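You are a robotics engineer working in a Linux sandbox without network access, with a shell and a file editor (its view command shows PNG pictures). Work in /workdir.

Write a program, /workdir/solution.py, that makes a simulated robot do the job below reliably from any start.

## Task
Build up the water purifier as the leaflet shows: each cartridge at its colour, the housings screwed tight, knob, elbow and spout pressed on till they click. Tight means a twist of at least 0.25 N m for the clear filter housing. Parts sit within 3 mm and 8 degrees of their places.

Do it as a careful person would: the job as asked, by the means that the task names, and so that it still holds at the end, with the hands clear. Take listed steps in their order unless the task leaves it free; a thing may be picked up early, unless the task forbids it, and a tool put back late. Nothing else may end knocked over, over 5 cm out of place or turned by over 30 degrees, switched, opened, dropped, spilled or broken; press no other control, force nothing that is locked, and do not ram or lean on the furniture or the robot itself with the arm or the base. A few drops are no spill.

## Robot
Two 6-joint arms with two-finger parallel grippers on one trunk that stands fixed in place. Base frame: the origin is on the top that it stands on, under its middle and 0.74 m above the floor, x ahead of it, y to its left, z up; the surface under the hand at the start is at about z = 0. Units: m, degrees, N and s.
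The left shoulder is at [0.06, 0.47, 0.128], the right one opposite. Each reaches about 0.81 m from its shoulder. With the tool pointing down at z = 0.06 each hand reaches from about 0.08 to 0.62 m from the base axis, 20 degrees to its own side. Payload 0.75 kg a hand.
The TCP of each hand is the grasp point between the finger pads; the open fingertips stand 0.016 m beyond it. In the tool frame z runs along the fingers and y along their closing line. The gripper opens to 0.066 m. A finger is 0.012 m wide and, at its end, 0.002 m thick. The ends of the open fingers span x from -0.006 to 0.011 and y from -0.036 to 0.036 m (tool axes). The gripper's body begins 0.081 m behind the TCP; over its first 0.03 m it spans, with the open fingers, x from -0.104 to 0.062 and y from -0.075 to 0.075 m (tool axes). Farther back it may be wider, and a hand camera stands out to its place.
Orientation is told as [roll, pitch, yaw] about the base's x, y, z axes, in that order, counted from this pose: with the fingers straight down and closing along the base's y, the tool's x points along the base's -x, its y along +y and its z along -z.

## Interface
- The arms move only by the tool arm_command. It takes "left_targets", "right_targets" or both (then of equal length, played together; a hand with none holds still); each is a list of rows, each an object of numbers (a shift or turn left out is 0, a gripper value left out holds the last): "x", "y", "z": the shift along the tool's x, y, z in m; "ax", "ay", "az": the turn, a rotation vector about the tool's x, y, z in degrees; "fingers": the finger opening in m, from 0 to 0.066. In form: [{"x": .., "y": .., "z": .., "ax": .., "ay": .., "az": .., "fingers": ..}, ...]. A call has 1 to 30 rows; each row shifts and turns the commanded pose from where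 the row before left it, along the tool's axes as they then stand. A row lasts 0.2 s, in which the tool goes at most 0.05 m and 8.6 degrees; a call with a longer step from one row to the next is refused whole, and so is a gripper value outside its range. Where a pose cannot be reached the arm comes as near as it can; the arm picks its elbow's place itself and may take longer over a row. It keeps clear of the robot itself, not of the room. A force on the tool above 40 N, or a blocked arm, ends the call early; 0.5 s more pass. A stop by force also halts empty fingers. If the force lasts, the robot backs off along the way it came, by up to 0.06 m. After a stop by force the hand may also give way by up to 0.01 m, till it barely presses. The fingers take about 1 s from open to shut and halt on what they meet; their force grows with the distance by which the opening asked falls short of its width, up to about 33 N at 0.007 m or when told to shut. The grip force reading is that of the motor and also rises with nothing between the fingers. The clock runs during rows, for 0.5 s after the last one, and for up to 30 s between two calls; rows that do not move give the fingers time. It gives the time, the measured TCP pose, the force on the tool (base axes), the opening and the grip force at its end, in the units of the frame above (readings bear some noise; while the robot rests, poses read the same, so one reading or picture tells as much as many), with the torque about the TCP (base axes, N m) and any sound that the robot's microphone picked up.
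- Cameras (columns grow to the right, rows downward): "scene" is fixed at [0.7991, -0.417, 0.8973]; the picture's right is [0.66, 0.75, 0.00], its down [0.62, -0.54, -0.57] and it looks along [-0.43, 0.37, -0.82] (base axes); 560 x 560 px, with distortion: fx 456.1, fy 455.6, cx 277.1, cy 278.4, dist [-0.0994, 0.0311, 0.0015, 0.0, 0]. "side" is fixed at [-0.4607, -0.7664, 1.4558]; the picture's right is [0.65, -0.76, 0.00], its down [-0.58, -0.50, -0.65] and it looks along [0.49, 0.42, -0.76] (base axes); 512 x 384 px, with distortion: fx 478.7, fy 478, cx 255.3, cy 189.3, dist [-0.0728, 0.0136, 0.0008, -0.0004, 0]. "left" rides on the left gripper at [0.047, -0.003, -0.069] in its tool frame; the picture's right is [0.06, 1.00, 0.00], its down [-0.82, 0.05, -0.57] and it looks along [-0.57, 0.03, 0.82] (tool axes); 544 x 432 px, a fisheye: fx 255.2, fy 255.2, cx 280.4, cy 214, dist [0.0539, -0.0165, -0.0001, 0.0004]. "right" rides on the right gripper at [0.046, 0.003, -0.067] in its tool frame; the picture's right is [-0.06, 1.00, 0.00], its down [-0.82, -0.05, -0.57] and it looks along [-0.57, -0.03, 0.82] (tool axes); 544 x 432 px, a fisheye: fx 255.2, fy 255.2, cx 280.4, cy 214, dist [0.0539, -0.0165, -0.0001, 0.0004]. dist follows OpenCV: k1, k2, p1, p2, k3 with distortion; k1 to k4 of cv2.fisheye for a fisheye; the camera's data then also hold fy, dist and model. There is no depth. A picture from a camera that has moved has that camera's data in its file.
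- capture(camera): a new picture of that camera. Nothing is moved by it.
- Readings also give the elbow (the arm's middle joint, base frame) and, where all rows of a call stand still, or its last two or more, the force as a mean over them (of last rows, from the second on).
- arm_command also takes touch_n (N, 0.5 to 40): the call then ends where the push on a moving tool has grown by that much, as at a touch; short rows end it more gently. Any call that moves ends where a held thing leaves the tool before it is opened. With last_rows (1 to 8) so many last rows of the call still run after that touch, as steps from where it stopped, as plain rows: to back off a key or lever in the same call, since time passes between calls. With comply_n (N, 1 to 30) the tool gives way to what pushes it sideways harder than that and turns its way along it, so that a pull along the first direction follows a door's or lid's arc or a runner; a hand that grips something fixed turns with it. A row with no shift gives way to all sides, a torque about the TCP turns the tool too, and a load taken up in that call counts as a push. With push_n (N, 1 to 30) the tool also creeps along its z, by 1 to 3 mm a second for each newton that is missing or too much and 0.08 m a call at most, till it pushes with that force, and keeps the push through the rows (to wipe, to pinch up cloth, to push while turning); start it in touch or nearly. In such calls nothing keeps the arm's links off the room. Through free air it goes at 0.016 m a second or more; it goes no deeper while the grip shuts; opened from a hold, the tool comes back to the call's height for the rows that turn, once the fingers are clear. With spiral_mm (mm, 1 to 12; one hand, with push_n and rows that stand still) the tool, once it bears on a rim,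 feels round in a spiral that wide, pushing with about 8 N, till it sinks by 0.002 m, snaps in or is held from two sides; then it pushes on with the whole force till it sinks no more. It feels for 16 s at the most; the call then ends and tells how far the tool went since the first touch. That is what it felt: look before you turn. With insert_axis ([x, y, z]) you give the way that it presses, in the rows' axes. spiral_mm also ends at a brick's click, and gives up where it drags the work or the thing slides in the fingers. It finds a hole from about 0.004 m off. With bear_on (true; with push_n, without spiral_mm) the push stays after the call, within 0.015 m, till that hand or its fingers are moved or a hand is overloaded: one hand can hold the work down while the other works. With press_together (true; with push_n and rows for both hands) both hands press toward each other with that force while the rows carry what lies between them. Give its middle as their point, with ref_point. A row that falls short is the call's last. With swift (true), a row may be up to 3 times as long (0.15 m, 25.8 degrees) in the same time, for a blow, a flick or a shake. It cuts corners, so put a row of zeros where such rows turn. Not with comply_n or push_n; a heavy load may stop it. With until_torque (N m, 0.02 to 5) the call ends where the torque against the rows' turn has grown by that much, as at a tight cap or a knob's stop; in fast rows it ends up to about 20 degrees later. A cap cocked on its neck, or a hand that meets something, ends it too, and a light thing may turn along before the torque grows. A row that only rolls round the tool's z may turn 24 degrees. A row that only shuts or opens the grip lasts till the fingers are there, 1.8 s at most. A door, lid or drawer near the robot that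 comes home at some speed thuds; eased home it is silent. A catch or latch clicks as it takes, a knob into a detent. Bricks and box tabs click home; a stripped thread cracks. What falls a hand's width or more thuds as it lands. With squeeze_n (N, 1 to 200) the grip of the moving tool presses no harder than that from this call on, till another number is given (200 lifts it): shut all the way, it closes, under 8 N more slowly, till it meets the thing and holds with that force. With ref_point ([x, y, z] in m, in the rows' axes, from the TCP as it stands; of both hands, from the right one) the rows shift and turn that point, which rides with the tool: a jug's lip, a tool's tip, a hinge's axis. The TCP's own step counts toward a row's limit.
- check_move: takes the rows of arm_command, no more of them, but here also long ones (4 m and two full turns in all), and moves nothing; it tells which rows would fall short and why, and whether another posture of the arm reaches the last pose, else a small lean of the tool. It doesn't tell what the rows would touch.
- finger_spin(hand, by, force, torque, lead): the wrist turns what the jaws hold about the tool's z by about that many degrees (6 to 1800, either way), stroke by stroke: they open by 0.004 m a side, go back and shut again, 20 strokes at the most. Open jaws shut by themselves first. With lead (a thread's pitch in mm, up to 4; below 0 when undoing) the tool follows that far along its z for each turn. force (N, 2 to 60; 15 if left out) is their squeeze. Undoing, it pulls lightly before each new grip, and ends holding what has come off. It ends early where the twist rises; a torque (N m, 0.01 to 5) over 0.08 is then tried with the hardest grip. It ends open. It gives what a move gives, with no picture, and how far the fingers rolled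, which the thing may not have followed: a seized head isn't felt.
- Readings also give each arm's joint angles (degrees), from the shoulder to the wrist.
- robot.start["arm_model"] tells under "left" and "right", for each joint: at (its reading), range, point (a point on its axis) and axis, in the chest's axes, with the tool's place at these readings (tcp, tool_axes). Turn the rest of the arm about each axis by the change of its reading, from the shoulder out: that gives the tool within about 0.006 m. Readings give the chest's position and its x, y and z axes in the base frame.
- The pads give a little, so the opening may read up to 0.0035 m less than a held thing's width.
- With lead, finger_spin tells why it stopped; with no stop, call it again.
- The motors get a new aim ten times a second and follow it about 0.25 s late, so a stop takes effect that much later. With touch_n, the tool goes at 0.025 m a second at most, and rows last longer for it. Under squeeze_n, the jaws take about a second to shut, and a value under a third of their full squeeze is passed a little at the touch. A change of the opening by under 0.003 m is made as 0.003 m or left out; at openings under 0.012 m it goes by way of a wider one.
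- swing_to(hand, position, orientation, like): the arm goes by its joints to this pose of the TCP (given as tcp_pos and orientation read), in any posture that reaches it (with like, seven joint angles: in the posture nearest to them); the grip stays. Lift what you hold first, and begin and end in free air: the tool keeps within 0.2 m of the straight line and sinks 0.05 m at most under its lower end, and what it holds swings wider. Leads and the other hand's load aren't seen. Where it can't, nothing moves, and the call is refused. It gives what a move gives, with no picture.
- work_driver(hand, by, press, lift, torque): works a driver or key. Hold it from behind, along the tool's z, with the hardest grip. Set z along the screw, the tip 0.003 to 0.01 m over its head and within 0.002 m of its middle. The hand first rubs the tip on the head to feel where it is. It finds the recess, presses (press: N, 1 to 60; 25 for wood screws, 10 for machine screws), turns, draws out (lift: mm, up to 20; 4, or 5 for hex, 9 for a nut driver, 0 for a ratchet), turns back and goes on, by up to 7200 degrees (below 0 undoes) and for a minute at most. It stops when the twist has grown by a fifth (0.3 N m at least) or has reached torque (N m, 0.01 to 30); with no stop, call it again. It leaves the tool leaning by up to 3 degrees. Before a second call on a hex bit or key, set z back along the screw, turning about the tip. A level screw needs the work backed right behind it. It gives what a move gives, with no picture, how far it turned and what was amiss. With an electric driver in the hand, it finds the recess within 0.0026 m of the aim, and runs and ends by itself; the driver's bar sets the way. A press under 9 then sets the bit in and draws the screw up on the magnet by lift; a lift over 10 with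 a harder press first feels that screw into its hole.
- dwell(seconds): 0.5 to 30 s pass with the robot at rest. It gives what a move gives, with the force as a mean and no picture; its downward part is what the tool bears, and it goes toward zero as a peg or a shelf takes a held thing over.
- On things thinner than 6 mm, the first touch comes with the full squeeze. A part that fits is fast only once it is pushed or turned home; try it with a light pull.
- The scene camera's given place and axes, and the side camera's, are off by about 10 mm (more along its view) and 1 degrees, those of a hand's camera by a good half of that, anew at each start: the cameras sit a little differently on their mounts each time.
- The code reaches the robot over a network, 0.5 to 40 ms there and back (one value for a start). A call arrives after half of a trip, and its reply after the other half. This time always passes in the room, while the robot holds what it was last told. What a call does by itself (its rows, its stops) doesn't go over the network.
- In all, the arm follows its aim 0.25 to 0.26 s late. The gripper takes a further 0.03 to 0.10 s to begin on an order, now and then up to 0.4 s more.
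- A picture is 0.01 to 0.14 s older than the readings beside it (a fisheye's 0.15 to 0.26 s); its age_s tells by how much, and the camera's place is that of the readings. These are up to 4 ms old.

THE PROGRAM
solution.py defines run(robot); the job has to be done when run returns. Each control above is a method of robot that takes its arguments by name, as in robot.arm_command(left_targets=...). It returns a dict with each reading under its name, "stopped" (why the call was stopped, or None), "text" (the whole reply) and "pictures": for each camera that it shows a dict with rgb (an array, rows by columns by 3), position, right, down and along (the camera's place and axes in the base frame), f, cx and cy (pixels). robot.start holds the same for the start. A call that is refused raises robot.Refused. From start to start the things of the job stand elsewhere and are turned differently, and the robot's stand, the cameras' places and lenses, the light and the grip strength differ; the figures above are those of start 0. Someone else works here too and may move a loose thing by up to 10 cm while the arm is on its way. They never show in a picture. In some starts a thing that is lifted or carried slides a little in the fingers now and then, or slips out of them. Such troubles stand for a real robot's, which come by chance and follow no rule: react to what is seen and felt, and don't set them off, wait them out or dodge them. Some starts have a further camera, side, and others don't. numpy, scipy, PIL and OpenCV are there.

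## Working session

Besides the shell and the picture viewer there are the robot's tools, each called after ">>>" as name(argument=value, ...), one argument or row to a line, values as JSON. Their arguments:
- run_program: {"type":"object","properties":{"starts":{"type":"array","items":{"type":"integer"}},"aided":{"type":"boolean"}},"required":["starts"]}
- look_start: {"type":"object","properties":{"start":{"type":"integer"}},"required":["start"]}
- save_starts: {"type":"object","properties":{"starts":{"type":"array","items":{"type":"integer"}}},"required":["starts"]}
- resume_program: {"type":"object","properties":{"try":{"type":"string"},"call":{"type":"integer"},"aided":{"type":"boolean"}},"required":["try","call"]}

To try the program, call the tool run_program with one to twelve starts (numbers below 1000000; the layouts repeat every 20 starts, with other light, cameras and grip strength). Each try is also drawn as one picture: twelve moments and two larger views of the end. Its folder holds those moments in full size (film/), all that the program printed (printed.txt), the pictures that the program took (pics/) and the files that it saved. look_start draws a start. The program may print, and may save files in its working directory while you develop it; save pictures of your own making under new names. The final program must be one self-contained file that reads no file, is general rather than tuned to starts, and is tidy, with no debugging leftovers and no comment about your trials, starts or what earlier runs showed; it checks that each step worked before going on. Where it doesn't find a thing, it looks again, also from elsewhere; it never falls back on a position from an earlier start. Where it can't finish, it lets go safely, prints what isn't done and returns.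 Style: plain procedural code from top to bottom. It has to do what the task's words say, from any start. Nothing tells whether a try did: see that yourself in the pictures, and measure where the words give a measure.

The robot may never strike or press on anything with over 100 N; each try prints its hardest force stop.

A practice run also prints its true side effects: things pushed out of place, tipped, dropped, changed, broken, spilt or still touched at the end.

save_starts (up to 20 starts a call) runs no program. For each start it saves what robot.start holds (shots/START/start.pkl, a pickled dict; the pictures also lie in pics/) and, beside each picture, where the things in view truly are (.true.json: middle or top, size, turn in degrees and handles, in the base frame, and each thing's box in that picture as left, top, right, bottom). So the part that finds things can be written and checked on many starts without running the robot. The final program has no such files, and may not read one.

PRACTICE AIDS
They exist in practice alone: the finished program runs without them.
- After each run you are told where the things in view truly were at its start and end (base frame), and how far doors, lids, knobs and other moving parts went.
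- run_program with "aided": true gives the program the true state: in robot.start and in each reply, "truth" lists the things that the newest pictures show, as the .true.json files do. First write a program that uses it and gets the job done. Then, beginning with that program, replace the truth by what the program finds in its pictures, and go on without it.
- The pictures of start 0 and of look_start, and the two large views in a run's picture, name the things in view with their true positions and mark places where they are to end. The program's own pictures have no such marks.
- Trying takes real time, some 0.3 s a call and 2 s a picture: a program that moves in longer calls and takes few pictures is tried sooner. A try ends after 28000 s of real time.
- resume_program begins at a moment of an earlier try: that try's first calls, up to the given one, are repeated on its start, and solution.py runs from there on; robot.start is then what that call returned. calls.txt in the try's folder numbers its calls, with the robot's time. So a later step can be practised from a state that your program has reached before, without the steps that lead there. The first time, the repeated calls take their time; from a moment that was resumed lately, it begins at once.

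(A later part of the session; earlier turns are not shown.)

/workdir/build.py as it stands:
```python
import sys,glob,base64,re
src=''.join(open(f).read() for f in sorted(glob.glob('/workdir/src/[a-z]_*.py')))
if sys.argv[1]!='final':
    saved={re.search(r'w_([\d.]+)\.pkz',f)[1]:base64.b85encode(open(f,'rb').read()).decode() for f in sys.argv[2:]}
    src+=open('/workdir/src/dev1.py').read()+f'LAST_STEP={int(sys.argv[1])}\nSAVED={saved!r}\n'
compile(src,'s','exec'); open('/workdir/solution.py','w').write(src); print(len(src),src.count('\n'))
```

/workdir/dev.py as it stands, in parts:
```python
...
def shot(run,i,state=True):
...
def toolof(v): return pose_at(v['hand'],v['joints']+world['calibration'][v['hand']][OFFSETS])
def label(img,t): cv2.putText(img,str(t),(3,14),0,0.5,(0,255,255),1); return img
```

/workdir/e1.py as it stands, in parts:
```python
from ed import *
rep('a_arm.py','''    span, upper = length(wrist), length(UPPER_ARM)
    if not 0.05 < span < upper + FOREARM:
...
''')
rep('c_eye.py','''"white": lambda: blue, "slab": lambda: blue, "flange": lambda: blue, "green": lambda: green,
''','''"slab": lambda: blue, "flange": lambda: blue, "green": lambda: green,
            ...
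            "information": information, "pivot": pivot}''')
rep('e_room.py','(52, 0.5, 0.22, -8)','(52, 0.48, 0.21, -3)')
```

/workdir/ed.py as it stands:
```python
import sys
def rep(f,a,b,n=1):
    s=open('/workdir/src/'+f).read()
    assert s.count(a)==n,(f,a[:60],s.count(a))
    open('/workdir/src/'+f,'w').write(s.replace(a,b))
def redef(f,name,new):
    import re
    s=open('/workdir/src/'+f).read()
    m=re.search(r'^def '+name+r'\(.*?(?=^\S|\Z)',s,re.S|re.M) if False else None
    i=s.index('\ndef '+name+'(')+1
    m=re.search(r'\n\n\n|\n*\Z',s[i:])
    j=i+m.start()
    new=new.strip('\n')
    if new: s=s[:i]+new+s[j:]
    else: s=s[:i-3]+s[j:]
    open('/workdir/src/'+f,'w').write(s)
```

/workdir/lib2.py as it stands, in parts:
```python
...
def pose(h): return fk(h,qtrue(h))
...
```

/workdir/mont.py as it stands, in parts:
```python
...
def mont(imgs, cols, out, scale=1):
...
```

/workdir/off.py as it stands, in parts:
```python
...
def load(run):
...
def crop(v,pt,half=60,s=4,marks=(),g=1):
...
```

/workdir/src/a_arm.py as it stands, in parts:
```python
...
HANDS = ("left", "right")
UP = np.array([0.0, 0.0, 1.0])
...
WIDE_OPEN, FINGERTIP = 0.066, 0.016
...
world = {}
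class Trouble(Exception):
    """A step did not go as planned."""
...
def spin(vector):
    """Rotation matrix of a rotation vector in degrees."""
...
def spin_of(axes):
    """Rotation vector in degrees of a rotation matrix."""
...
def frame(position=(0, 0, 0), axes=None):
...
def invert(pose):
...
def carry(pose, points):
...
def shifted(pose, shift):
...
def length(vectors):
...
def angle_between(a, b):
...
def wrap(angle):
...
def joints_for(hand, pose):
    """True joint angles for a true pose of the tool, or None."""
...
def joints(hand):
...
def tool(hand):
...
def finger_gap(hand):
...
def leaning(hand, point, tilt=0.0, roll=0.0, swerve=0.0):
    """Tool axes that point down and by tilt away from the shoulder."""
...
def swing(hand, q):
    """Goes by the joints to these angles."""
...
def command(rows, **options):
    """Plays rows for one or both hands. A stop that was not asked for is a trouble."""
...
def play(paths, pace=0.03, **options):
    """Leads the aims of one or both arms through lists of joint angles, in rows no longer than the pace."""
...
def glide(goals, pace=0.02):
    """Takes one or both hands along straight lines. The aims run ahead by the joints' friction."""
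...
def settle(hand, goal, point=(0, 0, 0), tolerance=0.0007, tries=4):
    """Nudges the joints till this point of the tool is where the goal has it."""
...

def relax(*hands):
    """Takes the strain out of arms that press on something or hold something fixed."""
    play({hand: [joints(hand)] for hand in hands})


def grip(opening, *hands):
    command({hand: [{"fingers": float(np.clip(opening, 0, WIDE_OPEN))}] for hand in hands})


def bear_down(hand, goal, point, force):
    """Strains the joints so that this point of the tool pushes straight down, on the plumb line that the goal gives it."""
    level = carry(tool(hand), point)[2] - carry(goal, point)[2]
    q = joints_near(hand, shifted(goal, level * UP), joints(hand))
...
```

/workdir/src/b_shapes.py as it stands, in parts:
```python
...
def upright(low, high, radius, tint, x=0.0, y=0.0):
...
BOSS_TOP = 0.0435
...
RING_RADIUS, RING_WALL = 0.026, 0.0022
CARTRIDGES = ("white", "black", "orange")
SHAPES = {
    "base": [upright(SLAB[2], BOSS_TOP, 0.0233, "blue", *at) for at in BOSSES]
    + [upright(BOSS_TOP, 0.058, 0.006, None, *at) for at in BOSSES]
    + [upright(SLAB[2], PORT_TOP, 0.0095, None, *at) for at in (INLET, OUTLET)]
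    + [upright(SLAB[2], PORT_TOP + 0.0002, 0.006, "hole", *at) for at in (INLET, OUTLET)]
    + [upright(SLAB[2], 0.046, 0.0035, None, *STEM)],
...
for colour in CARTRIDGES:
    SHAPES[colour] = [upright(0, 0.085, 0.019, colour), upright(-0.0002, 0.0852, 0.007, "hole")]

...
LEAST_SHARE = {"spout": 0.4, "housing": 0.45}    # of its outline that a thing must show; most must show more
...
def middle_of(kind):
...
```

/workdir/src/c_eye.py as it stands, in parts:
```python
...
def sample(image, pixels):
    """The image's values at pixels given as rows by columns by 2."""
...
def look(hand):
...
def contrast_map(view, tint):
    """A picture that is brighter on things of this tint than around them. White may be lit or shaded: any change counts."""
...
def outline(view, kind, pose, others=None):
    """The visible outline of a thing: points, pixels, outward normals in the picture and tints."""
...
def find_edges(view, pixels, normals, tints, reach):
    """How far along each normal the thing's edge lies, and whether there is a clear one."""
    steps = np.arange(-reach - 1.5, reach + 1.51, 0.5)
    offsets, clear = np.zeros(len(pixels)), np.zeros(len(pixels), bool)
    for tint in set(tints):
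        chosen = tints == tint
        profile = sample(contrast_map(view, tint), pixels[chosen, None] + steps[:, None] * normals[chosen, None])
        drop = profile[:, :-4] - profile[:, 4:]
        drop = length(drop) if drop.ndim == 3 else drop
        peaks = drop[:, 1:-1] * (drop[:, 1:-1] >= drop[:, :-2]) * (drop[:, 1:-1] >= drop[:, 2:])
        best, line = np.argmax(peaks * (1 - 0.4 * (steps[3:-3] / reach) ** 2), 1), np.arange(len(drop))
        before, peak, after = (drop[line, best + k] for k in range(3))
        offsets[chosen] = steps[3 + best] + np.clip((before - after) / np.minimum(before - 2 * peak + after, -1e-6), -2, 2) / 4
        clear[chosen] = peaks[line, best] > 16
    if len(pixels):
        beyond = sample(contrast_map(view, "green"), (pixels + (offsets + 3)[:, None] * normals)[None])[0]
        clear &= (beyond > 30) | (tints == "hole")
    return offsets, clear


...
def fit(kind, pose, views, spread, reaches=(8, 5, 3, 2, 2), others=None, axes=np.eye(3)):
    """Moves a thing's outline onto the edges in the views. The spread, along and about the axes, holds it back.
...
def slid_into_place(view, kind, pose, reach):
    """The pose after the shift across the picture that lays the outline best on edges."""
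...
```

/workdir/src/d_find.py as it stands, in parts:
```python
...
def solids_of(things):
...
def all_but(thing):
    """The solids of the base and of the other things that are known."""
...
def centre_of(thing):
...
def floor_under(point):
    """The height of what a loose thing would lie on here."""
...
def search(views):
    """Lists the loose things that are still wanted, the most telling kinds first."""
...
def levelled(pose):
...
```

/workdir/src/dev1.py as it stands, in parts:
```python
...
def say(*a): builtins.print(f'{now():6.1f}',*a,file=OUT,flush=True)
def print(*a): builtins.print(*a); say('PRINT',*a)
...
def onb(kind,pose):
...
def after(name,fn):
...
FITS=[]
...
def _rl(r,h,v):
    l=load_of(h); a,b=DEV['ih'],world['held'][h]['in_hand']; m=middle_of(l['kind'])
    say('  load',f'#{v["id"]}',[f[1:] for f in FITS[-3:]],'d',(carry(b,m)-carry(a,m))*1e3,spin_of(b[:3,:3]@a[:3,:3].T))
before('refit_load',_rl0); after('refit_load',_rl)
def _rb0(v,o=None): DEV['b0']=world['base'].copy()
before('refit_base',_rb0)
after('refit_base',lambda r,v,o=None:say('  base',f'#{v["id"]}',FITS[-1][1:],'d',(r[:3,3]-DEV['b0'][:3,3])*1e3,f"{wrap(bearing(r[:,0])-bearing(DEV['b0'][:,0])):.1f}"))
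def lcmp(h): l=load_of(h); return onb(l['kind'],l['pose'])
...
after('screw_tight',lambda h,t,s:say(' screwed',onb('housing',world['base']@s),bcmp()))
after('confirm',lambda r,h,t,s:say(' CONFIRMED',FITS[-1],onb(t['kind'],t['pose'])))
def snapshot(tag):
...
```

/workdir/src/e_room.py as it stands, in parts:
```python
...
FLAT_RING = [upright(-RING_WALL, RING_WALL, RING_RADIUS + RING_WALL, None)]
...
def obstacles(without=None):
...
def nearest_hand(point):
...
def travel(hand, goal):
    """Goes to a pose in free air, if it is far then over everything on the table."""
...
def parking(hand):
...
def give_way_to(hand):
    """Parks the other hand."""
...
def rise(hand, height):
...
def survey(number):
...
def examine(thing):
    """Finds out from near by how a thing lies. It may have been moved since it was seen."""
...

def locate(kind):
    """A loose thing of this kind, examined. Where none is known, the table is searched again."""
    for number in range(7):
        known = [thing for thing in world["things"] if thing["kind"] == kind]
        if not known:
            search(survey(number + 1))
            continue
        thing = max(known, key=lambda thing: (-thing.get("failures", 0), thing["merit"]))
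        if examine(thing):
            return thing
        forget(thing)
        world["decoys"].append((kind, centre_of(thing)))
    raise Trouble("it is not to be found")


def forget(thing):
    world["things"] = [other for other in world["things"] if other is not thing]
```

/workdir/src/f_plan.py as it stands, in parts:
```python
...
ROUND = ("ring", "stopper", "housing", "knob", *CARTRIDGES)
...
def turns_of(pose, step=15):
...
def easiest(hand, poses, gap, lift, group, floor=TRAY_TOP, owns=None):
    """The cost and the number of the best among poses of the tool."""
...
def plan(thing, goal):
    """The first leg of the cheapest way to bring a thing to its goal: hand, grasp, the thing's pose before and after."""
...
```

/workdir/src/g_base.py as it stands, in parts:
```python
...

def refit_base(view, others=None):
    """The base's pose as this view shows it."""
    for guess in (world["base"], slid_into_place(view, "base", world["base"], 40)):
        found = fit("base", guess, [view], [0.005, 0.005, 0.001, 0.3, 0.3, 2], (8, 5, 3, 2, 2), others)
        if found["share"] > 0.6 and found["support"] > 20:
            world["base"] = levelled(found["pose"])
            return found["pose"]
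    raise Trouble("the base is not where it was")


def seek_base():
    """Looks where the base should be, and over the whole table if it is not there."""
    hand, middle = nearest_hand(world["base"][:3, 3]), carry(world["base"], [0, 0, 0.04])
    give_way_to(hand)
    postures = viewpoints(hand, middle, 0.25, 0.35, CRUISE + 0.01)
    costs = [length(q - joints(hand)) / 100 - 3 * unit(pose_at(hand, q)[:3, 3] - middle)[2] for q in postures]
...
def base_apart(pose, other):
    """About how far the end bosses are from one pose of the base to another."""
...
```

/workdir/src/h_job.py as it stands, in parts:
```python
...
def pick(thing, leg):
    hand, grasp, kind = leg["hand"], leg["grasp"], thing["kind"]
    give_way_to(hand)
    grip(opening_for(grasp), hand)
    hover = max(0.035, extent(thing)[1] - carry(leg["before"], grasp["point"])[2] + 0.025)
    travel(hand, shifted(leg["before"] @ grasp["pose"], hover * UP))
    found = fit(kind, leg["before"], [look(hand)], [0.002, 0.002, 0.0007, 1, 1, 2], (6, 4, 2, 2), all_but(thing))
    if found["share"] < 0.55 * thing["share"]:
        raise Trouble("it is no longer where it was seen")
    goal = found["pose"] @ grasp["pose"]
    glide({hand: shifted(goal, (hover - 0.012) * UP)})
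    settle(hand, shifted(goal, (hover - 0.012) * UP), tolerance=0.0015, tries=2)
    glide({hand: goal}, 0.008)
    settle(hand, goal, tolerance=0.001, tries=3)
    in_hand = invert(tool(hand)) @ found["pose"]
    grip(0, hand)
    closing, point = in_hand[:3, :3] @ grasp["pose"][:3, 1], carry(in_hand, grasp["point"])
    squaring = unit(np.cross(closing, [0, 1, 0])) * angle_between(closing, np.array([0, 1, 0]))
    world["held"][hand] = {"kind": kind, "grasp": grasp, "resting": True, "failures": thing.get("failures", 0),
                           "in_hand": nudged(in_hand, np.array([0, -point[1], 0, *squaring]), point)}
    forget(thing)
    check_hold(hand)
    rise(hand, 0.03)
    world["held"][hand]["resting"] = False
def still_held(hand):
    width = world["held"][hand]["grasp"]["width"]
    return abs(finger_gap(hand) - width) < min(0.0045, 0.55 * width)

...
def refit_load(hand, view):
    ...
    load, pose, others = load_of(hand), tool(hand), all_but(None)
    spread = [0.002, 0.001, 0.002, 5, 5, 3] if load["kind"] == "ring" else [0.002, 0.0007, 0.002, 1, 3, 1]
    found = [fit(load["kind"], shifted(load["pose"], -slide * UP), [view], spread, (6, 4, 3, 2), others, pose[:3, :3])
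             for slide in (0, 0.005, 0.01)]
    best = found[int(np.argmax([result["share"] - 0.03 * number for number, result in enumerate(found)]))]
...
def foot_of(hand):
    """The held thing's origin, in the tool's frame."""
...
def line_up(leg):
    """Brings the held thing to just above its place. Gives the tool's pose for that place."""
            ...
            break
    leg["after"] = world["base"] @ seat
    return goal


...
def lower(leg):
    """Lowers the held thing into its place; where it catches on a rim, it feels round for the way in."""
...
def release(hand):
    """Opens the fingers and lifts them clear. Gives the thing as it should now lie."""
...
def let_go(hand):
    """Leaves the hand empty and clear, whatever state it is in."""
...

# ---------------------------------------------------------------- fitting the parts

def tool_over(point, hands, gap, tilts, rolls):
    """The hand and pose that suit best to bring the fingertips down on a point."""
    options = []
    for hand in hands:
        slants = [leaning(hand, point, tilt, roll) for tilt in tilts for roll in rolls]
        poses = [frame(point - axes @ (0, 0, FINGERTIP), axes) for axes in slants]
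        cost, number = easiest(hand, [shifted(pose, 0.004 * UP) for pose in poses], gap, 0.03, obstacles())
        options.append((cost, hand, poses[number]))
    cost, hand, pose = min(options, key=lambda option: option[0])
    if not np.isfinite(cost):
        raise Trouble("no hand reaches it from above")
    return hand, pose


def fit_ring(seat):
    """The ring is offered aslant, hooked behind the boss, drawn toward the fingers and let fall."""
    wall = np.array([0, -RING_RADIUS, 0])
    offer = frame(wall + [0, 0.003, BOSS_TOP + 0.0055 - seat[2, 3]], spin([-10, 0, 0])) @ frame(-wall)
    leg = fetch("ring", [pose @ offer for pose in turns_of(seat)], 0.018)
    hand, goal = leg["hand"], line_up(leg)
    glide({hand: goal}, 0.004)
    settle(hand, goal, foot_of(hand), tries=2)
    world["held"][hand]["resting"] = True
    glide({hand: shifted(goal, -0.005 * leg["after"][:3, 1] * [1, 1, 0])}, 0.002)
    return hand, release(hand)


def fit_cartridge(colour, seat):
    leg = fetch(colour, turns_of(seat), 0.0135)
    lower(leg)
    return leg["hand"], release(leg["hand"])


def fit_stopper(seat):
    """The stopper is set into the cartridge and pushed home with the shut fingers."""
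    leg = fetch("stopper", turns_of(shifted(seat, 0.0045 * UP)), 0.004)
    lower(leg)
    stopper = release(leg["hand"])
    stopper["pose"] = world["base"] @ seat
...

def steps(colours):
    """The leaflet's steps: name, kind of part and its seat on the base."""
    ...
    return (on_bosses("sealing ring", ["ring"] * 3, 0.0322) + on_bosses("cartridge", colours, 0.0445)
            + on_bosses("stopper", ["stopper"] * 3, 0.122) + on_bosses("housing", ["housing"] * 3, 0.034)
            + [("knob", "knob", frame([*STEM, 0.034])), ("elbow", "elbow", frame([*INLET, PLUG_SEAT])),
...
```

```bash
cd /workdir && cat > e2.py <<'EOF'
from ed import *
rep('b_shapes.py','[upright(0, 0.085, 0.019, colour), upright(-0.0002, 0.0852, 0.007, "hole")]','[upright(0, 0.085, 0.0191, colour), upright(-0.0002, 0.0852, 0.0063, "hole")]')
redef('a_arm.py','relax','''
def relax(*hands):
    """Takes the strain out of arms that press on something or hold something fixed. A stop does so too."""
    with contextlib.suppress(Trouble):
        play({hand: [joints(hand)] for hand in hands})
''')
redef('a_arm.py','grip','''
def grip(opening, *hands):
    for _ in range(3):
        with contextlib.suppress(Trouble):
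            return command({hand: [{"fingers": float(np.clip(opening, 0, WIDE_OPEN))}] for hand in hands})
    raise Trouble("the fingers are blocked")
''')
redef('g_base.py','refit_base','''
def refit_base(view, others=None):
    """The base's pose as this view shows it. Where little of it shows, it is taken to stand where it stood."""
    found = fit("base", world["base"], [view], [0.002, 0.002, 0.001, 0.3, 0.3, 1], (8, 5, 3, 2, 2), others)
    if found["share"] < 0.55 and found["shown"] < 70:
        return world["base"]
    if found["share"] < 0.55:
        guess = slid_into_place(view, "base", world["base"], 40)
        found = fit("base", guess, [view], [0.005, 0.005, 0.001, 0.3, 0.3, 3], (10, 8, 5, 3, 2, 2), others)
    if found["share"] < 0.55:
        raise Trouble("the base is not where it was")
    if found["support"] > 110 or base_apart(world["base"], found["pose"]) > 0.003:
        world["base"] = levelled(found["pose"])
    return found["pose"]
''')
redef('e_room.py','locate','''
def locate(kind):
    """A loose thing of this kind, examined; one on the base comes first. Where none is known, the table is searched again."""
    while True:
        known = [thing for thing in world["things"] if thing["kind"] == kind]
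        if known:
            thing = max(known, key=lambda thing: (floor_under(centre_of(thing)), -thing.get("failures", 0), thing["merit"]))
            if examine(thing):
                return thing
            forget(thing)
            world["decoys"].append((kind, centre_of(thing)))
        elif world["searches"] < 3:
            world["searches"] += 1
            search(survey(world["searches"]))
        else:
            raise Trouble("it is not to be found")
''')
f='h_job.py'
rep(f,'''    in_hand = invert(tool(hand)) @ found["pose"]
    grip(0, hand)
''','''    if kind == "ring" and not thing["racked"]:
        glide({hand: shifted(goal, -0.003 * UP)})
    in_hand = invert(tool(hand)) @ found["pose"]
    grip(0, hand)
''')
rep(f,'''    spread = [0.002, 0.001, 0.002, 5, 5, 3] if load["kind"] == "ring" else [0.002, 0.0007, 0.002, 1, 3, 1]
''','''    ring = load["kind"] == "ring"
    spread = [0.002, 0.001, 0.002, 5, 5, 3] if ring else [0.002, 0.0007, 0.002, 1, 3, 1]
''')
rep(f,"for slide in (0, 0.005, 0.01)]","for slide in ([0] if ring else [0, 0.005, 0.01])]")
rep(f,'''    leg["after"] = world["base"] @ seat
    return goal
''','''    return goal
''')
redef(f,'fetch','''
def fetch(thing, seats, entry):
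    """Picks a thing up, so held that it can go to one of the seats; on the way it may be put down and taken anew."""
    for _ in range(4):
        thing["failures"] = thing.get("failures", 0) + 1
        leg = plan(thing, {"poses": [world["base"] @ seat for seat in seats], "entry": entry, "on_base": True})
        pick(thing, leg)
        if leg["final"]:
            return leg
        lower(leg)
        release(leg["hand"]).update(failures=thing["failures"] - 1, merit=2.0)
        thing = locate(thing["kind"])
    raise Trouble("it cannot be taken the right way round")
''')
s=open('src/'+f).read()
i=s.index('# ---------------------------------------------------------------- fitting the parts'); j=s.index('def steps(colours)')
new='''# ---------------------------------------------------------------- fitting the parts

PITCH, THREAD, TIGHT = 0.003, 0.010, 0.42    # of a housing: pitch and length of its thread, and the twist at which it is left
SNAPS = ("knob", "elbow", "spout")

# How far over its seat a part comes to rest before it is pressed or screwed home, and how long its way in is.
OFFERS = {"ring": (0, 0.018), "stopper": (0.0045, 0.004), "housing": (THREAD, 0.097),
          **dict.fromkeys(CARTRIDGES, (0, 0.0135)), **dict.fromkeys(SNAPS, (0.002, 0.012))}


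def set_ring(ring, seat):
    """The ring is offered aslant, hooked behind the boss, drawn toward the fingers and let fall."""
    wall = np.array([0, -RING_RADIUS, 0])
    offer = frame(wall + [0, 0.003, BOSS_TOP + 0.0055 - seat[2, 3]], spin([-10, 0, 0])) @ frame(-wall)
    leg = fetch(ring, [pose @ offer for pose in turns_of(seat)], OFFERS["ring"][1])
    hand, goal = leg["hand"], line_up(leg)
    glide({hand: goal}, 0.004)
    settle(hand, goal, foot_of(hand), tries=2)
    world["held"][hand]["resting"] = True
    glide({hand: shifted(goal, -0.005 * leg["after"][:3, 1] * [1, 1, 0])}, 0.002)
    return hand, release(hand)


def clicked():
    return any(word in sound for sound in world["heard"] for word in ("snap", "click"))


def set_part(thing, seat):
    """Sets a part into its place; one that snaps on is pressed ever harder till it clicks."""
    kind = thing["kind"]
    offer = shifted(seat, OFFERS[kind][0] * UP)
    leg = fetch(thing, turns_of(offer) if kind in ROUND else [offer], OFFERS[kind][1])
    world["heard"].clear()
    hand, goal = leg["hand"], lower(leg)
    for force in (8, 14, 18, 22, 26, 30):
        if kind in SNAPS and not clicked():
            bear_down(hand, goal, foot_of(hand), force)
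    thing = release(hand)
    thing["loose"] = kind in SNAPS and not clicked()
    if thing["loose"]:
        raise Trouble("it did not click")
    return hand, thing


def push_home(stopper, seat):
    """Pushes a stopper into its cartridge with the shut fingers."""
    top, tips = carry(world["base"] @ seat, [0, 0, 0.018]), np.array([0.004, 0, FINGERTIP])
    hand = nearest_hand(top)
    slants = [leaning(hand, top, tilt, roll) for tilt in (0, 10, 20, 30) for roll in range(-150, 151, 30)]
    poses = [frame(top - axes @ tips, axes) for axes in slants]
    cost, number = easiest(hand, [shifted(pose, 0.004 * UP) for pose in poses], 0, 0.03, obstacles(stopper))
    if not np.isfinite(cost):
        raise Trouble("no hand reaches it from above")
    goal = poses[number]
    give_way_to(hand)
    grip(0, hand)
    travel(hand, shifted(goal, 0.02 * UP))
    glide({hand: shifted(goal, 0.01 * UP)})
    settle(hand, shifted(goal, 0.01 * UP), tips, 0.0015, 2)
    glide({hand: goal}, 0.004)
    for force in (10, 18, 25):
        bear_down(hand, goal, tips, force)
    relax(hand)
    rise(hand, 0.035)
    grip(WIDE_OPEN, hand)
    return hand


def screw_tight(housing, seat):
    """Turns a housing down from above, stroke by stroke, slowly toward the end, till the wrist feels it tight."""
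    hand, tight = nearest_hand(centre_of(housing)), False
    turned = 360 * max(0, THREAD + seat[2, 3] - housing["pose"][2, 3] - 0.001) / PITCH
    give_way_to(hand)
    grip(WIDE_OPEN, hand)
    for stroke in range(7):
        point = carry(world["base"] @ seat, [0, 0, 0.096 + max(0, THREAD - PITCH * turned / 360)])
        if stroke == 0:
            travel(hand, frame(point + 0.042 * UP, leaning(hand, point, 0, 150)))
            axis = (refit_base(look(hand), solids_of([housing])) @ seat)[:2, 3]
        start = frame([*axis, point[2]], leaning(hand, point, 0, 150))
        if stroke == 0:
            settle(hand, shifted(start, 0.04 * UP), tolerance=0.0015, tries=2)
            glide({hand: start}, 0.008)
        else:
            swing(hand, joints_for(hand, start))
        settle(hand, start, tolerance=0.001, tries=3)
        grip(0, hand)
        if abs(finger_gap(hand) - 0.055) > 0.004:
            raise Trouble("the fingers have missed the housing")
        rate, first = 6 if turned < 750 else 2, joints(hand)[5]
        for _ in range(300 // (25 * rate)):
            tight = bool(command({hand: [{"az": rate, "z": 1.2 * PITCH * rate / 360}] * 25}, until_torque=0.3)["stopped"])
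            if tight:
                break
        for _ in range(14 if tight else 0):
            tight = command({hand: [{"az": 1.0}]})[hand + "_wrist_torque"][2] > TIGHT
            if tight:
                break
        turned += wrap(joints(hand)[5] - first - 150) + 150
        swing(hand, joints(hand))
        grip(WIDE_OPEN, hand)
        if tight:
            rise(hand, 0.05)
            return hand
    raise Trouble("the housing does not get tight")


def sits_in(kind, pose, seat, higher=0.0):
    """Whether a part sits in its seat, or by up to so much higher."""
    off = invert(seat) @ pose
    shift = carry(off, middle_of(kind)) - middle_of(kind)
    turn = angle_between(off[:3, 2], UP) if kind in ROUND else length(spin_of(off[:3, :3]))
    return length(shift - np.clip(shift[2], 0, higher) * UP) < 0.003 and turn < 7.5


def confirm(hand, thing, seat):
    """Looks whether a part sits in its seat: first from where the hand is, in doubt from two more sides."""
    kind, view = thing["kind"], look(hand)
    thing["pose"] = world["base"] @ seat
    thing["pose"] = refit_base(view, solids_of([thing])) @ seat
    found = fit(kind, thing["pose"], [view], [0.002, 0.002, 0.003, 3, 3, 5], (8, 5, 3, 2), all_but(thing))
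    if found["share"] > LEAST_SHARE.get(kind, 0.6) and sits_in(kind, found["pose"], thing["pose"]):
        return
    if not (examine(thing) and sits_in(kind, thing["pose"], world["base"] @ seat)):
        raise Trouble("it does not sit right")


def build_on(name, kind, seat):
    """Fits one part. Where a try goes wrong, the next goes on from how things lie then."""
    world.update(begun=kind, searches=0)
    for _ in range(ATTEMPTS):
        try:
            thing = locate(kind)
            hand = nearest_hand(centre_of(thing))
            if thing.get("loose", kind in SNAPS) or not sits_in(kind, thing["pose"], world["base"] @ seat, OFFERS[kind][0]):
                hand, thing = (set_ring if kind == "ring" else set_part)(thing, seat)
            if kind in ("stopper", "housing"):
                hand = (push_home if kind == "stopper" else screw_tight)(thing, seat)
            confirm(hand, thing, seat)
            forget(thing)
            world["wanted"][kind] -= 1
            world["fitted"] += [(*carry(seat, ends), radius, tint if kind == "housing" else None)
                                for *ends, radius, tint in (FLAT_RING if kind == "ring" else SHAPES[kind])]
            return
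        except Trouble as trouble:
            print(f"{name}: {trouble}")
            for hand in HANDS:
                if np.abs(joints(hand) - parking(hand)).max() > 3:
                    let_go(hand)
            with contextlib.suppress(Trouble):
                seek_base()
    raise Trouble("it could not be fitted")


# ---------------------------------------------------------------- the job

ATTEMPTS = 7


'''
open('src/'+f,'w').write(s[:i]+new+s[j:])
rep('dev1.py',"after('confirm'","after('push_home',lambda h,t,s:say(' pushed',onb('stopper',world['base']@s)))\nATTEMPTS=3\nafter('confirm'")
rep('dev1.py',"'d',(r[:3,3]-DEV['b0'][:3,3])*1e3,","FITS[-1][1] and round(FITS[-1][2]/FITS[-1][1]),'d',(r[:3,3]-DEV['b0'][:3,3])*1e3,")
rep('dev1.py',"[f[1:] for f in FITS[-3:]]","[f[1:] for f in FITS[-3:] if f[0]==l['kind']][-1 if l['kind']=='ring' else 0:]")
EOF
python3 e2.py && python3 build.py 15 runs/022_start45/w_361.3.pkz runs/022_start55/w_391.5.pkz && grep -n " 361.3 s" runs/022_start45/calls.txt; grep -n " 391.5 s" runs/022_start55/calls.txt
```

```text
1835473 1980
338:338 361.3 s dwell
339:339 361.3 s capture
356:356 391.5 s dwell
357:357 391.5 s capture
```

>>> resume_program(
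  try="022_start45",
  call=338,
  aided=true,
)

```text
start 45: the program ran to its end; ended at 673 s after 305 calls; force stops 0; side effects: none; picture: runs/023_start45/film.png
truly, at the start (base frame, m): purifier base middle [0.381, -0.048, 0.029], turned 2.0 degrees; red sealing ring middle [0.31, 0.323, 0.013], turned -90.0 degrees; white filter cartridge middle [0.51, 0.21, 0.047], turned 162.0 degrees; blue cartridge stopper middle [0.559, 0.298, 0.01], turned -157.0 degrees; red sealing ring middle [0.31, 0.235, 0.013], turned -90.0 degrees; black filter cartridge middle [0.48, 0.147, 0.047], turned -90.0 degrees; blue cartridge stopper middle [0.418, 0.22, 0.013], turned 102.0 degrees; red sealing ring middle [0.31, 0.147, 0.013], turned -90.0 degrees; orange filter cartridge middle [0.48, 0.323, 0.047], turned -90.0 degrees; blue cartridge stopper middle [0.472, 0.088, 0.009], turned 159.0 degrees; clear filter housing middle [0.448, -0.286, 0.032], turned -44.0 degrees; clear filter housing middle [0.51, -0.448, 0.032], turned 78.0 degrees; clear filter housing middle [0.522, -0.583, 0.028], turned 143.0 degrees; blue inlet elbow middle [0.377, -0.371, 0.012], turned 1.0 degrees; black flow knob middle [0.303, -0.546, 0.01], turned 126.0 degrees; swan neck spout middle [0.359, -0.305, 0.076], turned -90.0 degrees
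truly, at the end (base frame, m): purifier base middle [0.25, 0.0, 0.029], turned -4.0 degrees; red sealing ring middle [0.339, 0.021, 0.032], turned -48.0 degrees; white filter cartridge middle [0.164, 0.035, 0.087], turned 173.0 degrees; blue cartridge stopper middle [0.559, 0.298, 0.01], turned -157.0 degrees; red sealing ring middle [0.251, 0.028, 0.032], turned -62.0 degrees; black filter cartridge middle [0.252, 0.028, 0.087], turned -108.0 degrees; blue cartridge stopper middle [0.164, 0.034, 0.13], turned 53.0 degrees; red sealing ring middle [0.163, 0.035, 0.032], turned -64.0 degrees; orange filter cartridge middle [0.339, 0.021, 0.087], turned -124.0 degrees; blue cartridge stopper middle [0.252, 0.029, 0.13], turned 142.0 degrees; clear filter housing middle [0.448, -0.286, 0.032], turned -44.0 degrees; clear filter housing middle [0.51, -0.448, 0.032], turned 78.0 degrees; clear filter housing middle [0.522, -0.583, 0.028], turned 143.0 degrees; blue inlet elbow middle [0.377, -0.371, 0.012], turned 1.0 degrees; black flow knob middle [0.303, -0.546, 0.01], turned 126.0 degrees; swan neck spout middle [0.359, -0.305, 0.076], turned -90.0 degrees
stopper 2: it does not sit right
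stopper 2: it does not sit right
stopper 2: it is not between the fingers as it should be
Stopped: it could not be fitted
Not done: stopper 2, stopper 3, housing 1, housing 2, housing 3, knob, elbow, spout
```

```bash
cd /workdir && cut -c1-220 runs/023_start45/out.txt
```

```text
 361.3 ===== cartridge 1 cpu 1 calls 0 pics 0
 375.6  examine #0 True white [511.7 210.   45.9] y-0 t0 | err [-0.2  0.2 -1.1] y162.0 t0 share 0.84  
 375.6  plan left cost 0.4 final True tilts 0 0 point [ 0.  0. 62.]
 386.1  picked #2 ('white', 0.87, 67) white [511.2 210.3  76.3] y-90 t1 | err [-0.7 -0.6 -0.7] y162.0 t1 g 0.0361
 391.1   load #3 [(0.89, 50), (0.47, 27), (0.49, 29)] d [ 0.7  0.1 -1.4] [-0.2 -0.6 -0. ]
 391.1   base #3 (0.87, 53) 61 d [-0.3  0.1 -0.9] 0.3
 395.9   load #4 [(0.88, 49), (0.49, 28), (0.46, 27)] d [ 0.2 -0.1 -0.3] [ 0.  -0.1  0. ]
 395.9   base #4 (0.8, 43) 54 d [ 0.  -0.1 -0.7] 0.2
 397.4  lined up onbase [-87.8  27.5 104.7] t0.0 | true [-87.2  28.  103. ] y177 t1 z[0.06, 0.146]
 398.9  lowered onbase [-88.7  26.7  88.6] t0.2 | true [-88.1  26.9  87. ] y177 t2 z[0.044, 0.13] F[1.7, -4.3, 12.8] T[0.38, 0.0, -0.07] g0.0361
 402.2  released onbase [-88.7  26.7  88.6] t0.2 | true [-88.2  28.9  87. ] y177 t0 z[0.044, 0.129]
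 403.2   base #5 (0.84, 74) 88 d [-0.7  0.3 -0.5] 0.3
 403.2  CONFIRMED ('white', 0.84, 65) onbase [-88.8  27.8  86.6] t0.0 | true [-88.2  28.9  87. ] y177 t0 z[0.044, 0.129]
 403.2 ===== cartridge 2 cpu 2 calls 36 pics 6
 410.8  examine #6 True black [482.  147.1  46.6] y-0 t0 | err [ 0.1  0.2 -0.4] y-90.0 t0 share 0.81  
 410.8  plan left cost 0.3 final True tilts 0 0 point [ 0.  0. 62.]
 420.7  picked #8 ('black', 0.86, 66) black [483.3 145.7  76.7] y-60 t0 | err [ 0.4 -1.1 -0.3] y-90.0 t1 g 0.0372
 425.4   load #9 [(0.65, 36), (0.47, 27), (0.47, 28)] d [ 0.8  0.3 -0.2] [ 0.2  0.4 -0. ]
 425.4   base #9 (0.72, 42) 58 d [-1.4 -0.1 -0. ] 0.4
 430.1   load #10 [(0.64, 35), (0.46, 26), (0.49, 29)] d [ 0. -0. -0.] [ 0.1  0.1 -0. ]
 430.1   base #10 (0.67, 39) 58 d [-1.4 -0.3  0.2] 0.3
 433.3  lined up onbase [ -1.4  28.2 103.6] t0.4 | true [ -1.  28. 103.] y-75 t1 z[0.06, 0.146]
 434.8  lowered onbase [-0.6 27.9 88.3] t0.1 | true [ 0.  28.1 88. ] y-75 t0 z[0.045, 0.13] F[0.9, -2.5, 3.8] T[0.34, 0.13, -0.02] g0.0372
 437.9  released onbase [-0.6 27.9 88.3] t0.1 | true [ 0.  28.1 87. ] y-75 t0 z[0.044, 0.129]
 439.0   base #11 (0.83, 86) 104 d [-1.2 -0.  -0.3] 0.4
 439.0  CONFIRMED ('black', 0.79, 61) onbase [-1.3 27.8 86.8] t0.1 | true [ 0.  28.1 87. ] y-75 t0 z[0.044, 0.129]
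 439.0 ===== cartridge 3 cpu 4 calls 69 pics 12
 446.8  examine #12 True orange [481.9 322.7  45.3] y-0 t1 | err [ 0.  -0.1 -1.7] y-90.0 t0 share 0.97  
 446.8  plan left cost 0.3 final True tilts 1 0 point [ 0.  0. 62.]
 456.8  picked #14 ('orange', 0.92, 71) orange [481.1 323.7  70.8] y165 t0 | err [-0.8 -0.2 -1.2] y-90.0 t1 g 0.0363
 461.6   load #15 [(0.89, 49), (0.51, 29), (0.51, 30)] d [ 0.2  0.1 -1.6] [-0.  -0.8  0. ]
 461.6   base #15 (0.77, 33) 43 d [-1.4  0.6 -0.8] 0.1
 466.8   load #16 [(0.84, 47), (0.58, 32), (0.43, 26)] d [ 0.4 -0.  -0.6] [-0.1 -0.1 -0. ]
 466.8   base #16 (0.73, 27) 37 d [-0.8  0.  -0.9] 0.1
 467.7  lined up onbase [ 87.   27.9 105.7] t0.2 | true [ 88.4  26.2 104. ] y-120 t2 z[0.061, 0.147]
 469.5  lowered onbase [87.3 27.8 88.6] t0.3 | true [88.4 26.2 87. ] y-120 t1 z[0.044, 0.13] F[8.0, -13.2, 9.1] T[0.35, 0.29, 0.03] g0.0363
 472.6  released onbase [87.3 27.8 88.6] t0.3 | true [87.3 27.2 87. ] y-120 t0 z[0.044, 0.129]
 473.6   base #17 (0.75, 48) 64 d [-0.9  0.1 -0.3] 0.2
 473.6  CONFIRMED ('orange', 0.9, 69) onbase [87.  28.2 86.8] t0.1 | true [87.3 27.2 87. ] y-120 t0 z[0.044, 0.129]
 473.6 ===== stopper 1 cpu 5 calls 99 pics 18
 481.9  examine #18 True stopper [420.3 219.7  12.1] y-0 t3 | err [ 0.4 -0.1 -0.9] y102.0 t0 share 0.93  
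 481.9  plan left cost 0.9 final True tilts 3 0 point [ 0.   0.  13.5]
 491.4  picked #20 ('stopper', 1.0, 32) stopper [418.9 220.6  39. ] y-30 t3 | err [-0.  -0.2 -2. ] y102.0 t0 g 0.0306
 495.9   load #21 [(0.89, 17), (0.05, 1), (0.14, 3)] d [-1.4  0.4  1.2] [ 0.1  2.2 -0. ]
 495.9   base #21 (0.85, 35) 41 d [-0.4 -0.6 -0.4] 0.1
 499.8   load #22 [(0.95, 18), (0.95, 18), (0.0, 0)] d [-0.2  0.1  0.3] [ 0.1  1.1 -0. ]
 499.8   base #22 (0.84, 31) 37 d [-0.3 -0.8 -0.3] 0.3
 499.8  lined up onbase [-88.2  27.  144.2] t1.1 | true [-88.2  28.9 147. ] y57 t1 z[0.138, 0.157]
 501.0  lowered onbase [-87.7  26.1 133.8] t0.3 | true [-88.2  27.9 137. ] y57 t0 z[0.127, 0.146] F[3.2, -14.3, 1.9] T[0.32, 0.17, 0.01] g0.0306
 503.7  released onbase [-87.7  26.1 133.8] t0.3 | true [-88.2  27.9 136. ] y57 t0 z[0.127, 0.145]
 508.7   bear 10 [-1.   0.8  0.2] F[1.0, -4.7, 11.1] T[-0.13, -0.13, -0.01] g0.0 [0.121, 0.139]
 510.0   bear 18 [-0.8  0.9 -0.1] F[-1.7, 4.7, 20.8] T[-0.33, -0.15, -0.02] g0.0 [0.121, 0.139]
 511.1   bear 25 [-0.8  0.8 -0.1] F[-0.8, 2.0, 27.5] T[-0.33, -0.01, -0.01] g0.0 [0.121, 0.139]
 514.6  pushed onbase [-88.  28. 131.] t0.0 | true [-88.2  27.9 130. ] y57 t0 z[0.121, 0.139]
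 515.7   base #23 (0.87, 67) 77 d [-1.  -0.  -0.1] 0.2
 515.7  CONFIRMED ('stopper', 0.91, 29) onbase [-89.1  27.4 131. ] t0.1 | true [-88.2  27.9 130. ] y57 t0 z[0.121, 0.139]
 515.7 ===== stopper 2 cpu 6 calls 135 pics 24
 524.3  examine #24 True stopper [474.8  87.4   7.6] y-0 t5 | err [ 0.9 -0.4 -1.4] y159.0 t5 share 0.92  
 524.3  plan left cost 1.1 final True tilts 10 15 point [ 0.   0.  13.5]
 535.5  picked #26 ('stopper', 0.75, 24) stopper [478.9  89.8  31.5] y-76 t6 | err [-1.   2.9 -2.5] y161.0 t5 g 0.0302
 540.2   load #27 [(0.47, 9), (0.0, 0), (0.0, 0)] d [0. 0. 0.] [0. 0. 0.]
 540.2   base #27 (0.91, 52) 57 d [-1.3 -0.2 -0.3] 0.2
 542.4   load #28 [(0.47, 9), (0.04, 1), (0.04, 1)] d [0. 0. 0.] [0. 0. 0.]
 542.4   base #28 (0.88, 46) 52 d [-1.   0.1 -0.6] 0.2
 542.4  lined up onbase [ -0.9  27.6 144.6] t0.0 | true [  1.2  25.1 147. ] y176 t1 z[0.137, 0.156]
 543.5  lowered onbase [ -1.   27.3 136.2] t0.1 | true [  1.2  25.1 138. ] y176 t1 z[0.129, 0.147] F[-0.1, -2.0, 6.5] T[0.34, 0.06, 0.02] g0.0302
 546.2  released onbase [ -1.   27.3 136.2] t0.1 | true [ -1.  29. 134.] y176 t14 z[0.12, 0.148]
 551.8   bear 10 [ 0.5 -0.5  2.9] F[1.3, -3.6, 11.6] T[-0.35, -0.06, -0.04] g0.0 [0.122, 0.143]
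 553.0   bear 18 [ 0.5 -0.2  1.1] F[-1.0, 4.0, 17.1] T[-0.26, -0.1, 0.0] g0.0 [0.122, 0.141]
 554.1   bear 25 [ 0.8 -2.2 -0.1] F[6.4, -16.6, 34.9] T[0.3, 0.1, -0.04] g0.0 [0.121, 0.139]
 557.6  pushed onbase [  0.  28. 131.] t0.0 | true [ -1.  29. 130.] y175 t0 z[0.121, 0.139]
 558.6   base #29 (0.86, 102) 119 d [-1.   0.3 -0.1] 0.3
 563.4  examine #30 False stopper [253.2  27.8 131. ] y-4 t0 | err [ 0.3 -1.1  1. ] y171.0 t0 share 0.00  [('stopper', 0.06, 1), ('stopper', 0.4, 2), ('stopper', 0.43, 3), ('stopper', 0.86, 6), ('stopper', 0.0, 0)]
 563.4 PRINT stopper 2: it does not sit right
 570.4   base #32 (1.0, 66) 66 d [-0.7 -0.8 -0.5] 0.2
 570.4 seek base [251.9  -0.2] -4.6 | true [250.   0.] -4
 577.4  examine #33 True stopper [252.4  29.  130.3] y-4 t8 | err [-0.5  0.2  0.3] y171.0 t0 share 0.69  
 577.4  plan left cost 1.7 final True tilts 8 0 point [ 0.   0.  13.5]
 587.1  picked #35 ('stopper', 0.66, 21) stopper [252.9  29.2 157.3] y-35 t8 | err [0.  0.3 0.3] y171.0 t0 g 0.0363
 589.1   load #36 [(0.4, 10), (0.44, 12), (0.0, 0)] d [0. 0. 0.] [0. 0. 0.]
 589.1   base #36 (0.78, 72) 92 d [-1.1 -0.1  0.3] 0.3
 591.1   load #37 [(0.44, 11), (0.44, 12), (0.0, 0)] d [0. 0. 0.] [0. 0. 0.]
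 591.1   base #37 (0.78, 69) 88 d [-0.8 -0.2  0.3] 0.4
 591.1  lined up onbase [ -0.6  27.8 145.6] t0.3 | true [  0.   28.1 145. ] y145 t8 z[0.134, 0.157]
 600.7   spiral .0161, -0.4811, 0.4301] left joints allow a turn about the tool's z of: [170.0, -170.0] the left tool went since the first touch: [-0.0096, 0.0, -0.0019] chest position: [0.0, -0.0, 0.1281] chest axes: [[
 603.2   load #38 [(0.46, 11), (0.0, 0), (0.0, 0)] d [0. 0. 0.] [0. 0. 0.]
 603.2   base #38 (0.81, 75) 93 d [-0.9  0.3  0.4] 0.4
 606.1   load #39 [(0.44, 11), (0.2, 5), (0.0, 0)] d [0. 0. 0.] [0. 0. 0.]
 606.1   base #39 (0.8, 70) 88 d [-1.1  0.1  0.4] 0.3
 606.1  lined up onbase [ -0.5  28.  144.5] t0.3 | true [  1.1  27.1 145. ] y144 t4 z[0.135, 0.156]
 621.0   ! arm_command stopped in row 2 (left hand): it sank and bears again, or is held from two sides; the commanded pose is now th 
 621.0   spiral rst touch: [-0.006, 0.001, -0.0157] chest position: [0.0, -0.0, 0.1281] chest axes: [[1.0, 0.0, 0.0], [0.0, 1.0, 0.0], [0.0, 0.0, 1.0]] stopped in row 2 (left hand): it sank and bears again, or is held fr
 621.0  lowered onbase [ -4.4  26.4 127.4] t1.9 | true [ -2.7  24.9 131. ] y146 t3 z[0.121, 0.141] F[5.5, -11.0, 7.6] T[0.4, 0.25, 0.01] g0.0362
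 623.7  released onbase [ -4.4  26.4 127.4] t1.9 | true [  0.   28.1 130. ] y146 t0 z[0.121, 0.139]
 629.6   bear 10 [-0.8  0.2  0. ] F[-1.9, 3.2, 12.9] T[-0.23, -0.05, 0.0] g0.0 [0.121, 0.139]
 630.8   bear 18 [-0.8  0.3  0. ] F[2.3, -9.7, 26.0] T[0.28, 0.11, 0.0] g0.0 [0.121, 0.139]
 631.9   bear 25 [-0.6  0.3 -0.1] F[4.2, -7.9, 33.6] T[0.28, 0.17, 0.02] g0.0 [0.121, 0.139]
 635.4  pushed onbase [  0.  28. 131.] t0.0 | true [  0.   28.1 130. ] y146 t0 z[0.121, 0.139]
 636.4   base #40 (0.84, 103) 123 d [-1.  -0.2 -0. ] 0.3
 641.2  examine #41 False stopper [253.2  27.3 131. ] y-4 t0 | err [-0.7 -0.6  1. ] y142.0 t0 share 0.00  [('stopper', 0.04, 1), ('stopper', 0.33, 2), ('stopper', 0.67, 6), ('stopper', 0.1, 2), ('stopper', 0.0, 0)]
 641.2 PRINT stopper 2: it does not sit right
 648.2   base #43 (1.0, 63) 63 d [-0.6 -0.8 -0.5] 0.2
 648.2 seek base [251.9  -0.2] -4.6 | true [250.   0.] -4
 655.2  examine #44 True stopper [252.5  28.6 131. ] y-4 t9 | err [-1.4  0.8  1. ] y142.0 t0 share 0.71  
 655.2  plan left cost 1.7 final True tilts 9 0 point [ 0.   0.  13.5]
 663.4 PRINT stopper 2: it is not between the fingers as it should be
 666.1  released onbase [ -0.6  28.5 130.8] t9.2 | true [ -0.   29.1 130. ] y146 t0 z[0.121, 0.139]
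 671.3   base #47 (1.0, 64) 64 d [-0.9 -0.9 -0.6] 0.3
 671.3 seek base [251.9  -0.2] -4.6 | true [250.   0.] -4
 671.3 PRINT Stopped: it could not be fitted
 672.8 PRINT Not done: stopper 2, stopper 3, housing 1, housing 2, housing 3, knob, elbow, spout
 672.8 END cpu 12 calls 257 pics 48
```

```bash
cd /workdir && cat > e3.py <<'EOF'
from ed import *
rep('c_eye.py','''        beyond = sample(contrast_map(view, "green"), (pixels + (offsets + 3)[:, None] * normals)[None])[0]
        clear &= (beyond > 30) | (tints == "hole")
''','''        beyond = pixels + (offsets + np.array([[3], [9]]))[..., None] * normals
        on_finger = (sample(contrast_map(view, "green"), beyond)[0] < 30) & (sample(view["field"], beyond)[1] < 0.99)
        clear &= ~on_finger | (tints == "hole")
''')
rep('h_job.py','''    return abs(finger_gap(hand) - width) < min(0.0045, 0.55 * width)''','''    return -min(0.0045, 0.55 * width) < finger_gap(hand) - width < 0.0025''')
rep('h_job.py','["stopper"] * 3, 0.122)','["stopper"] * 3, 0.1213)')
rep('h_job.py','"stopper": (0.0045, 0.004)','"stopper": (0.0055, 0.004)')
EOF
python3 e3.py; cat > t22.py <<'EOF'
exec(open('dev.py').read())
run='runs/023_start45'
def show(v,kind,pose,others=None,half=70,s=3):
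    pts,px,nr,ti=outline(v,kind,pose,others); off,cl=find_edges(v,px,nr,ti,2)
    ok=cl&(abs(off)<1.5)
    return crop(v,carry(pose,middle_of(kind)),half,s,[px[ok],px[~ok]])
ims=[]
for i in (18,20,21,23,26,27,29,30):
    v=shot(run,i); h=v['hand']
    if h in world['held']: pose=toolof(v)@world['held'][h]['in_hand']; others=all_but(None); sp=[0.002, 0.0007, 0.002, 1, 3, 1]
    else:
        t=min([t for t in world['things'] if t['kind']=='stopper'],key=lambda t:length(centre_of(t)-toolof(v)[:3,3])); pose=t['pose']; others=all_but(t); sp=[0.002, 0.002, 0.003, 3, 3, 5]
    r=fit('stopper',pose,[v],sp,(8,6,4,3,2),others)
    print(i,round(r['share'],2),r['support'],(r['pivot']-carry(pose,middle_of('stopper')))*1e3,spin_of(r['pose'][:3,:3]@pose[:3,:3].T))
    ims.append(label(show(v,'stopper',r['pose'],others,66,3),i))
print([t for t in v['truth'] if 'stopper' in t['name']][0])
mont(ims,4,'tmp/a.png')
EOF
python3 t22.py
```

```text
18 1.0 32 [ 0.41   0.386 -0.504] [-0.144 -0.2   -0.003]
20 1.0 32 [ 0.064 -0.204 -1.973] [0.202 0.008 0.03 ]
21 0.56 10 [ 0.272 -0.486 -0.334] [ 0.031 -0.052  0.   ]
23 1.0 22 [-0.354  1.261 -5.084] [-0.244  0.111 -0.002]
26 0.84 27 [-0.211 -0.521 -0.564] [ 1.366  0.108 -0.07 ]
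27 0.42 8 [ 0.469 -0.268  2.461] [-0.179 -0.376 -0.   ]
29 0.41 13 [ 0.346  1.61  -1.924] [-0.233 -0.111  0.001]
30 0.72 23 [-0.341  0.88  -0.279] [-0.263 -0.321  0.001]
{'name': 'blue cartridge stopper', 'centre': [0.559, 0.298, 0.01], 'size': [0.032, 0.032, 0.018], 'yaw': -157.0, 'tilt': 37, 'foot_top_z': [-0.008, 0.029]}
```

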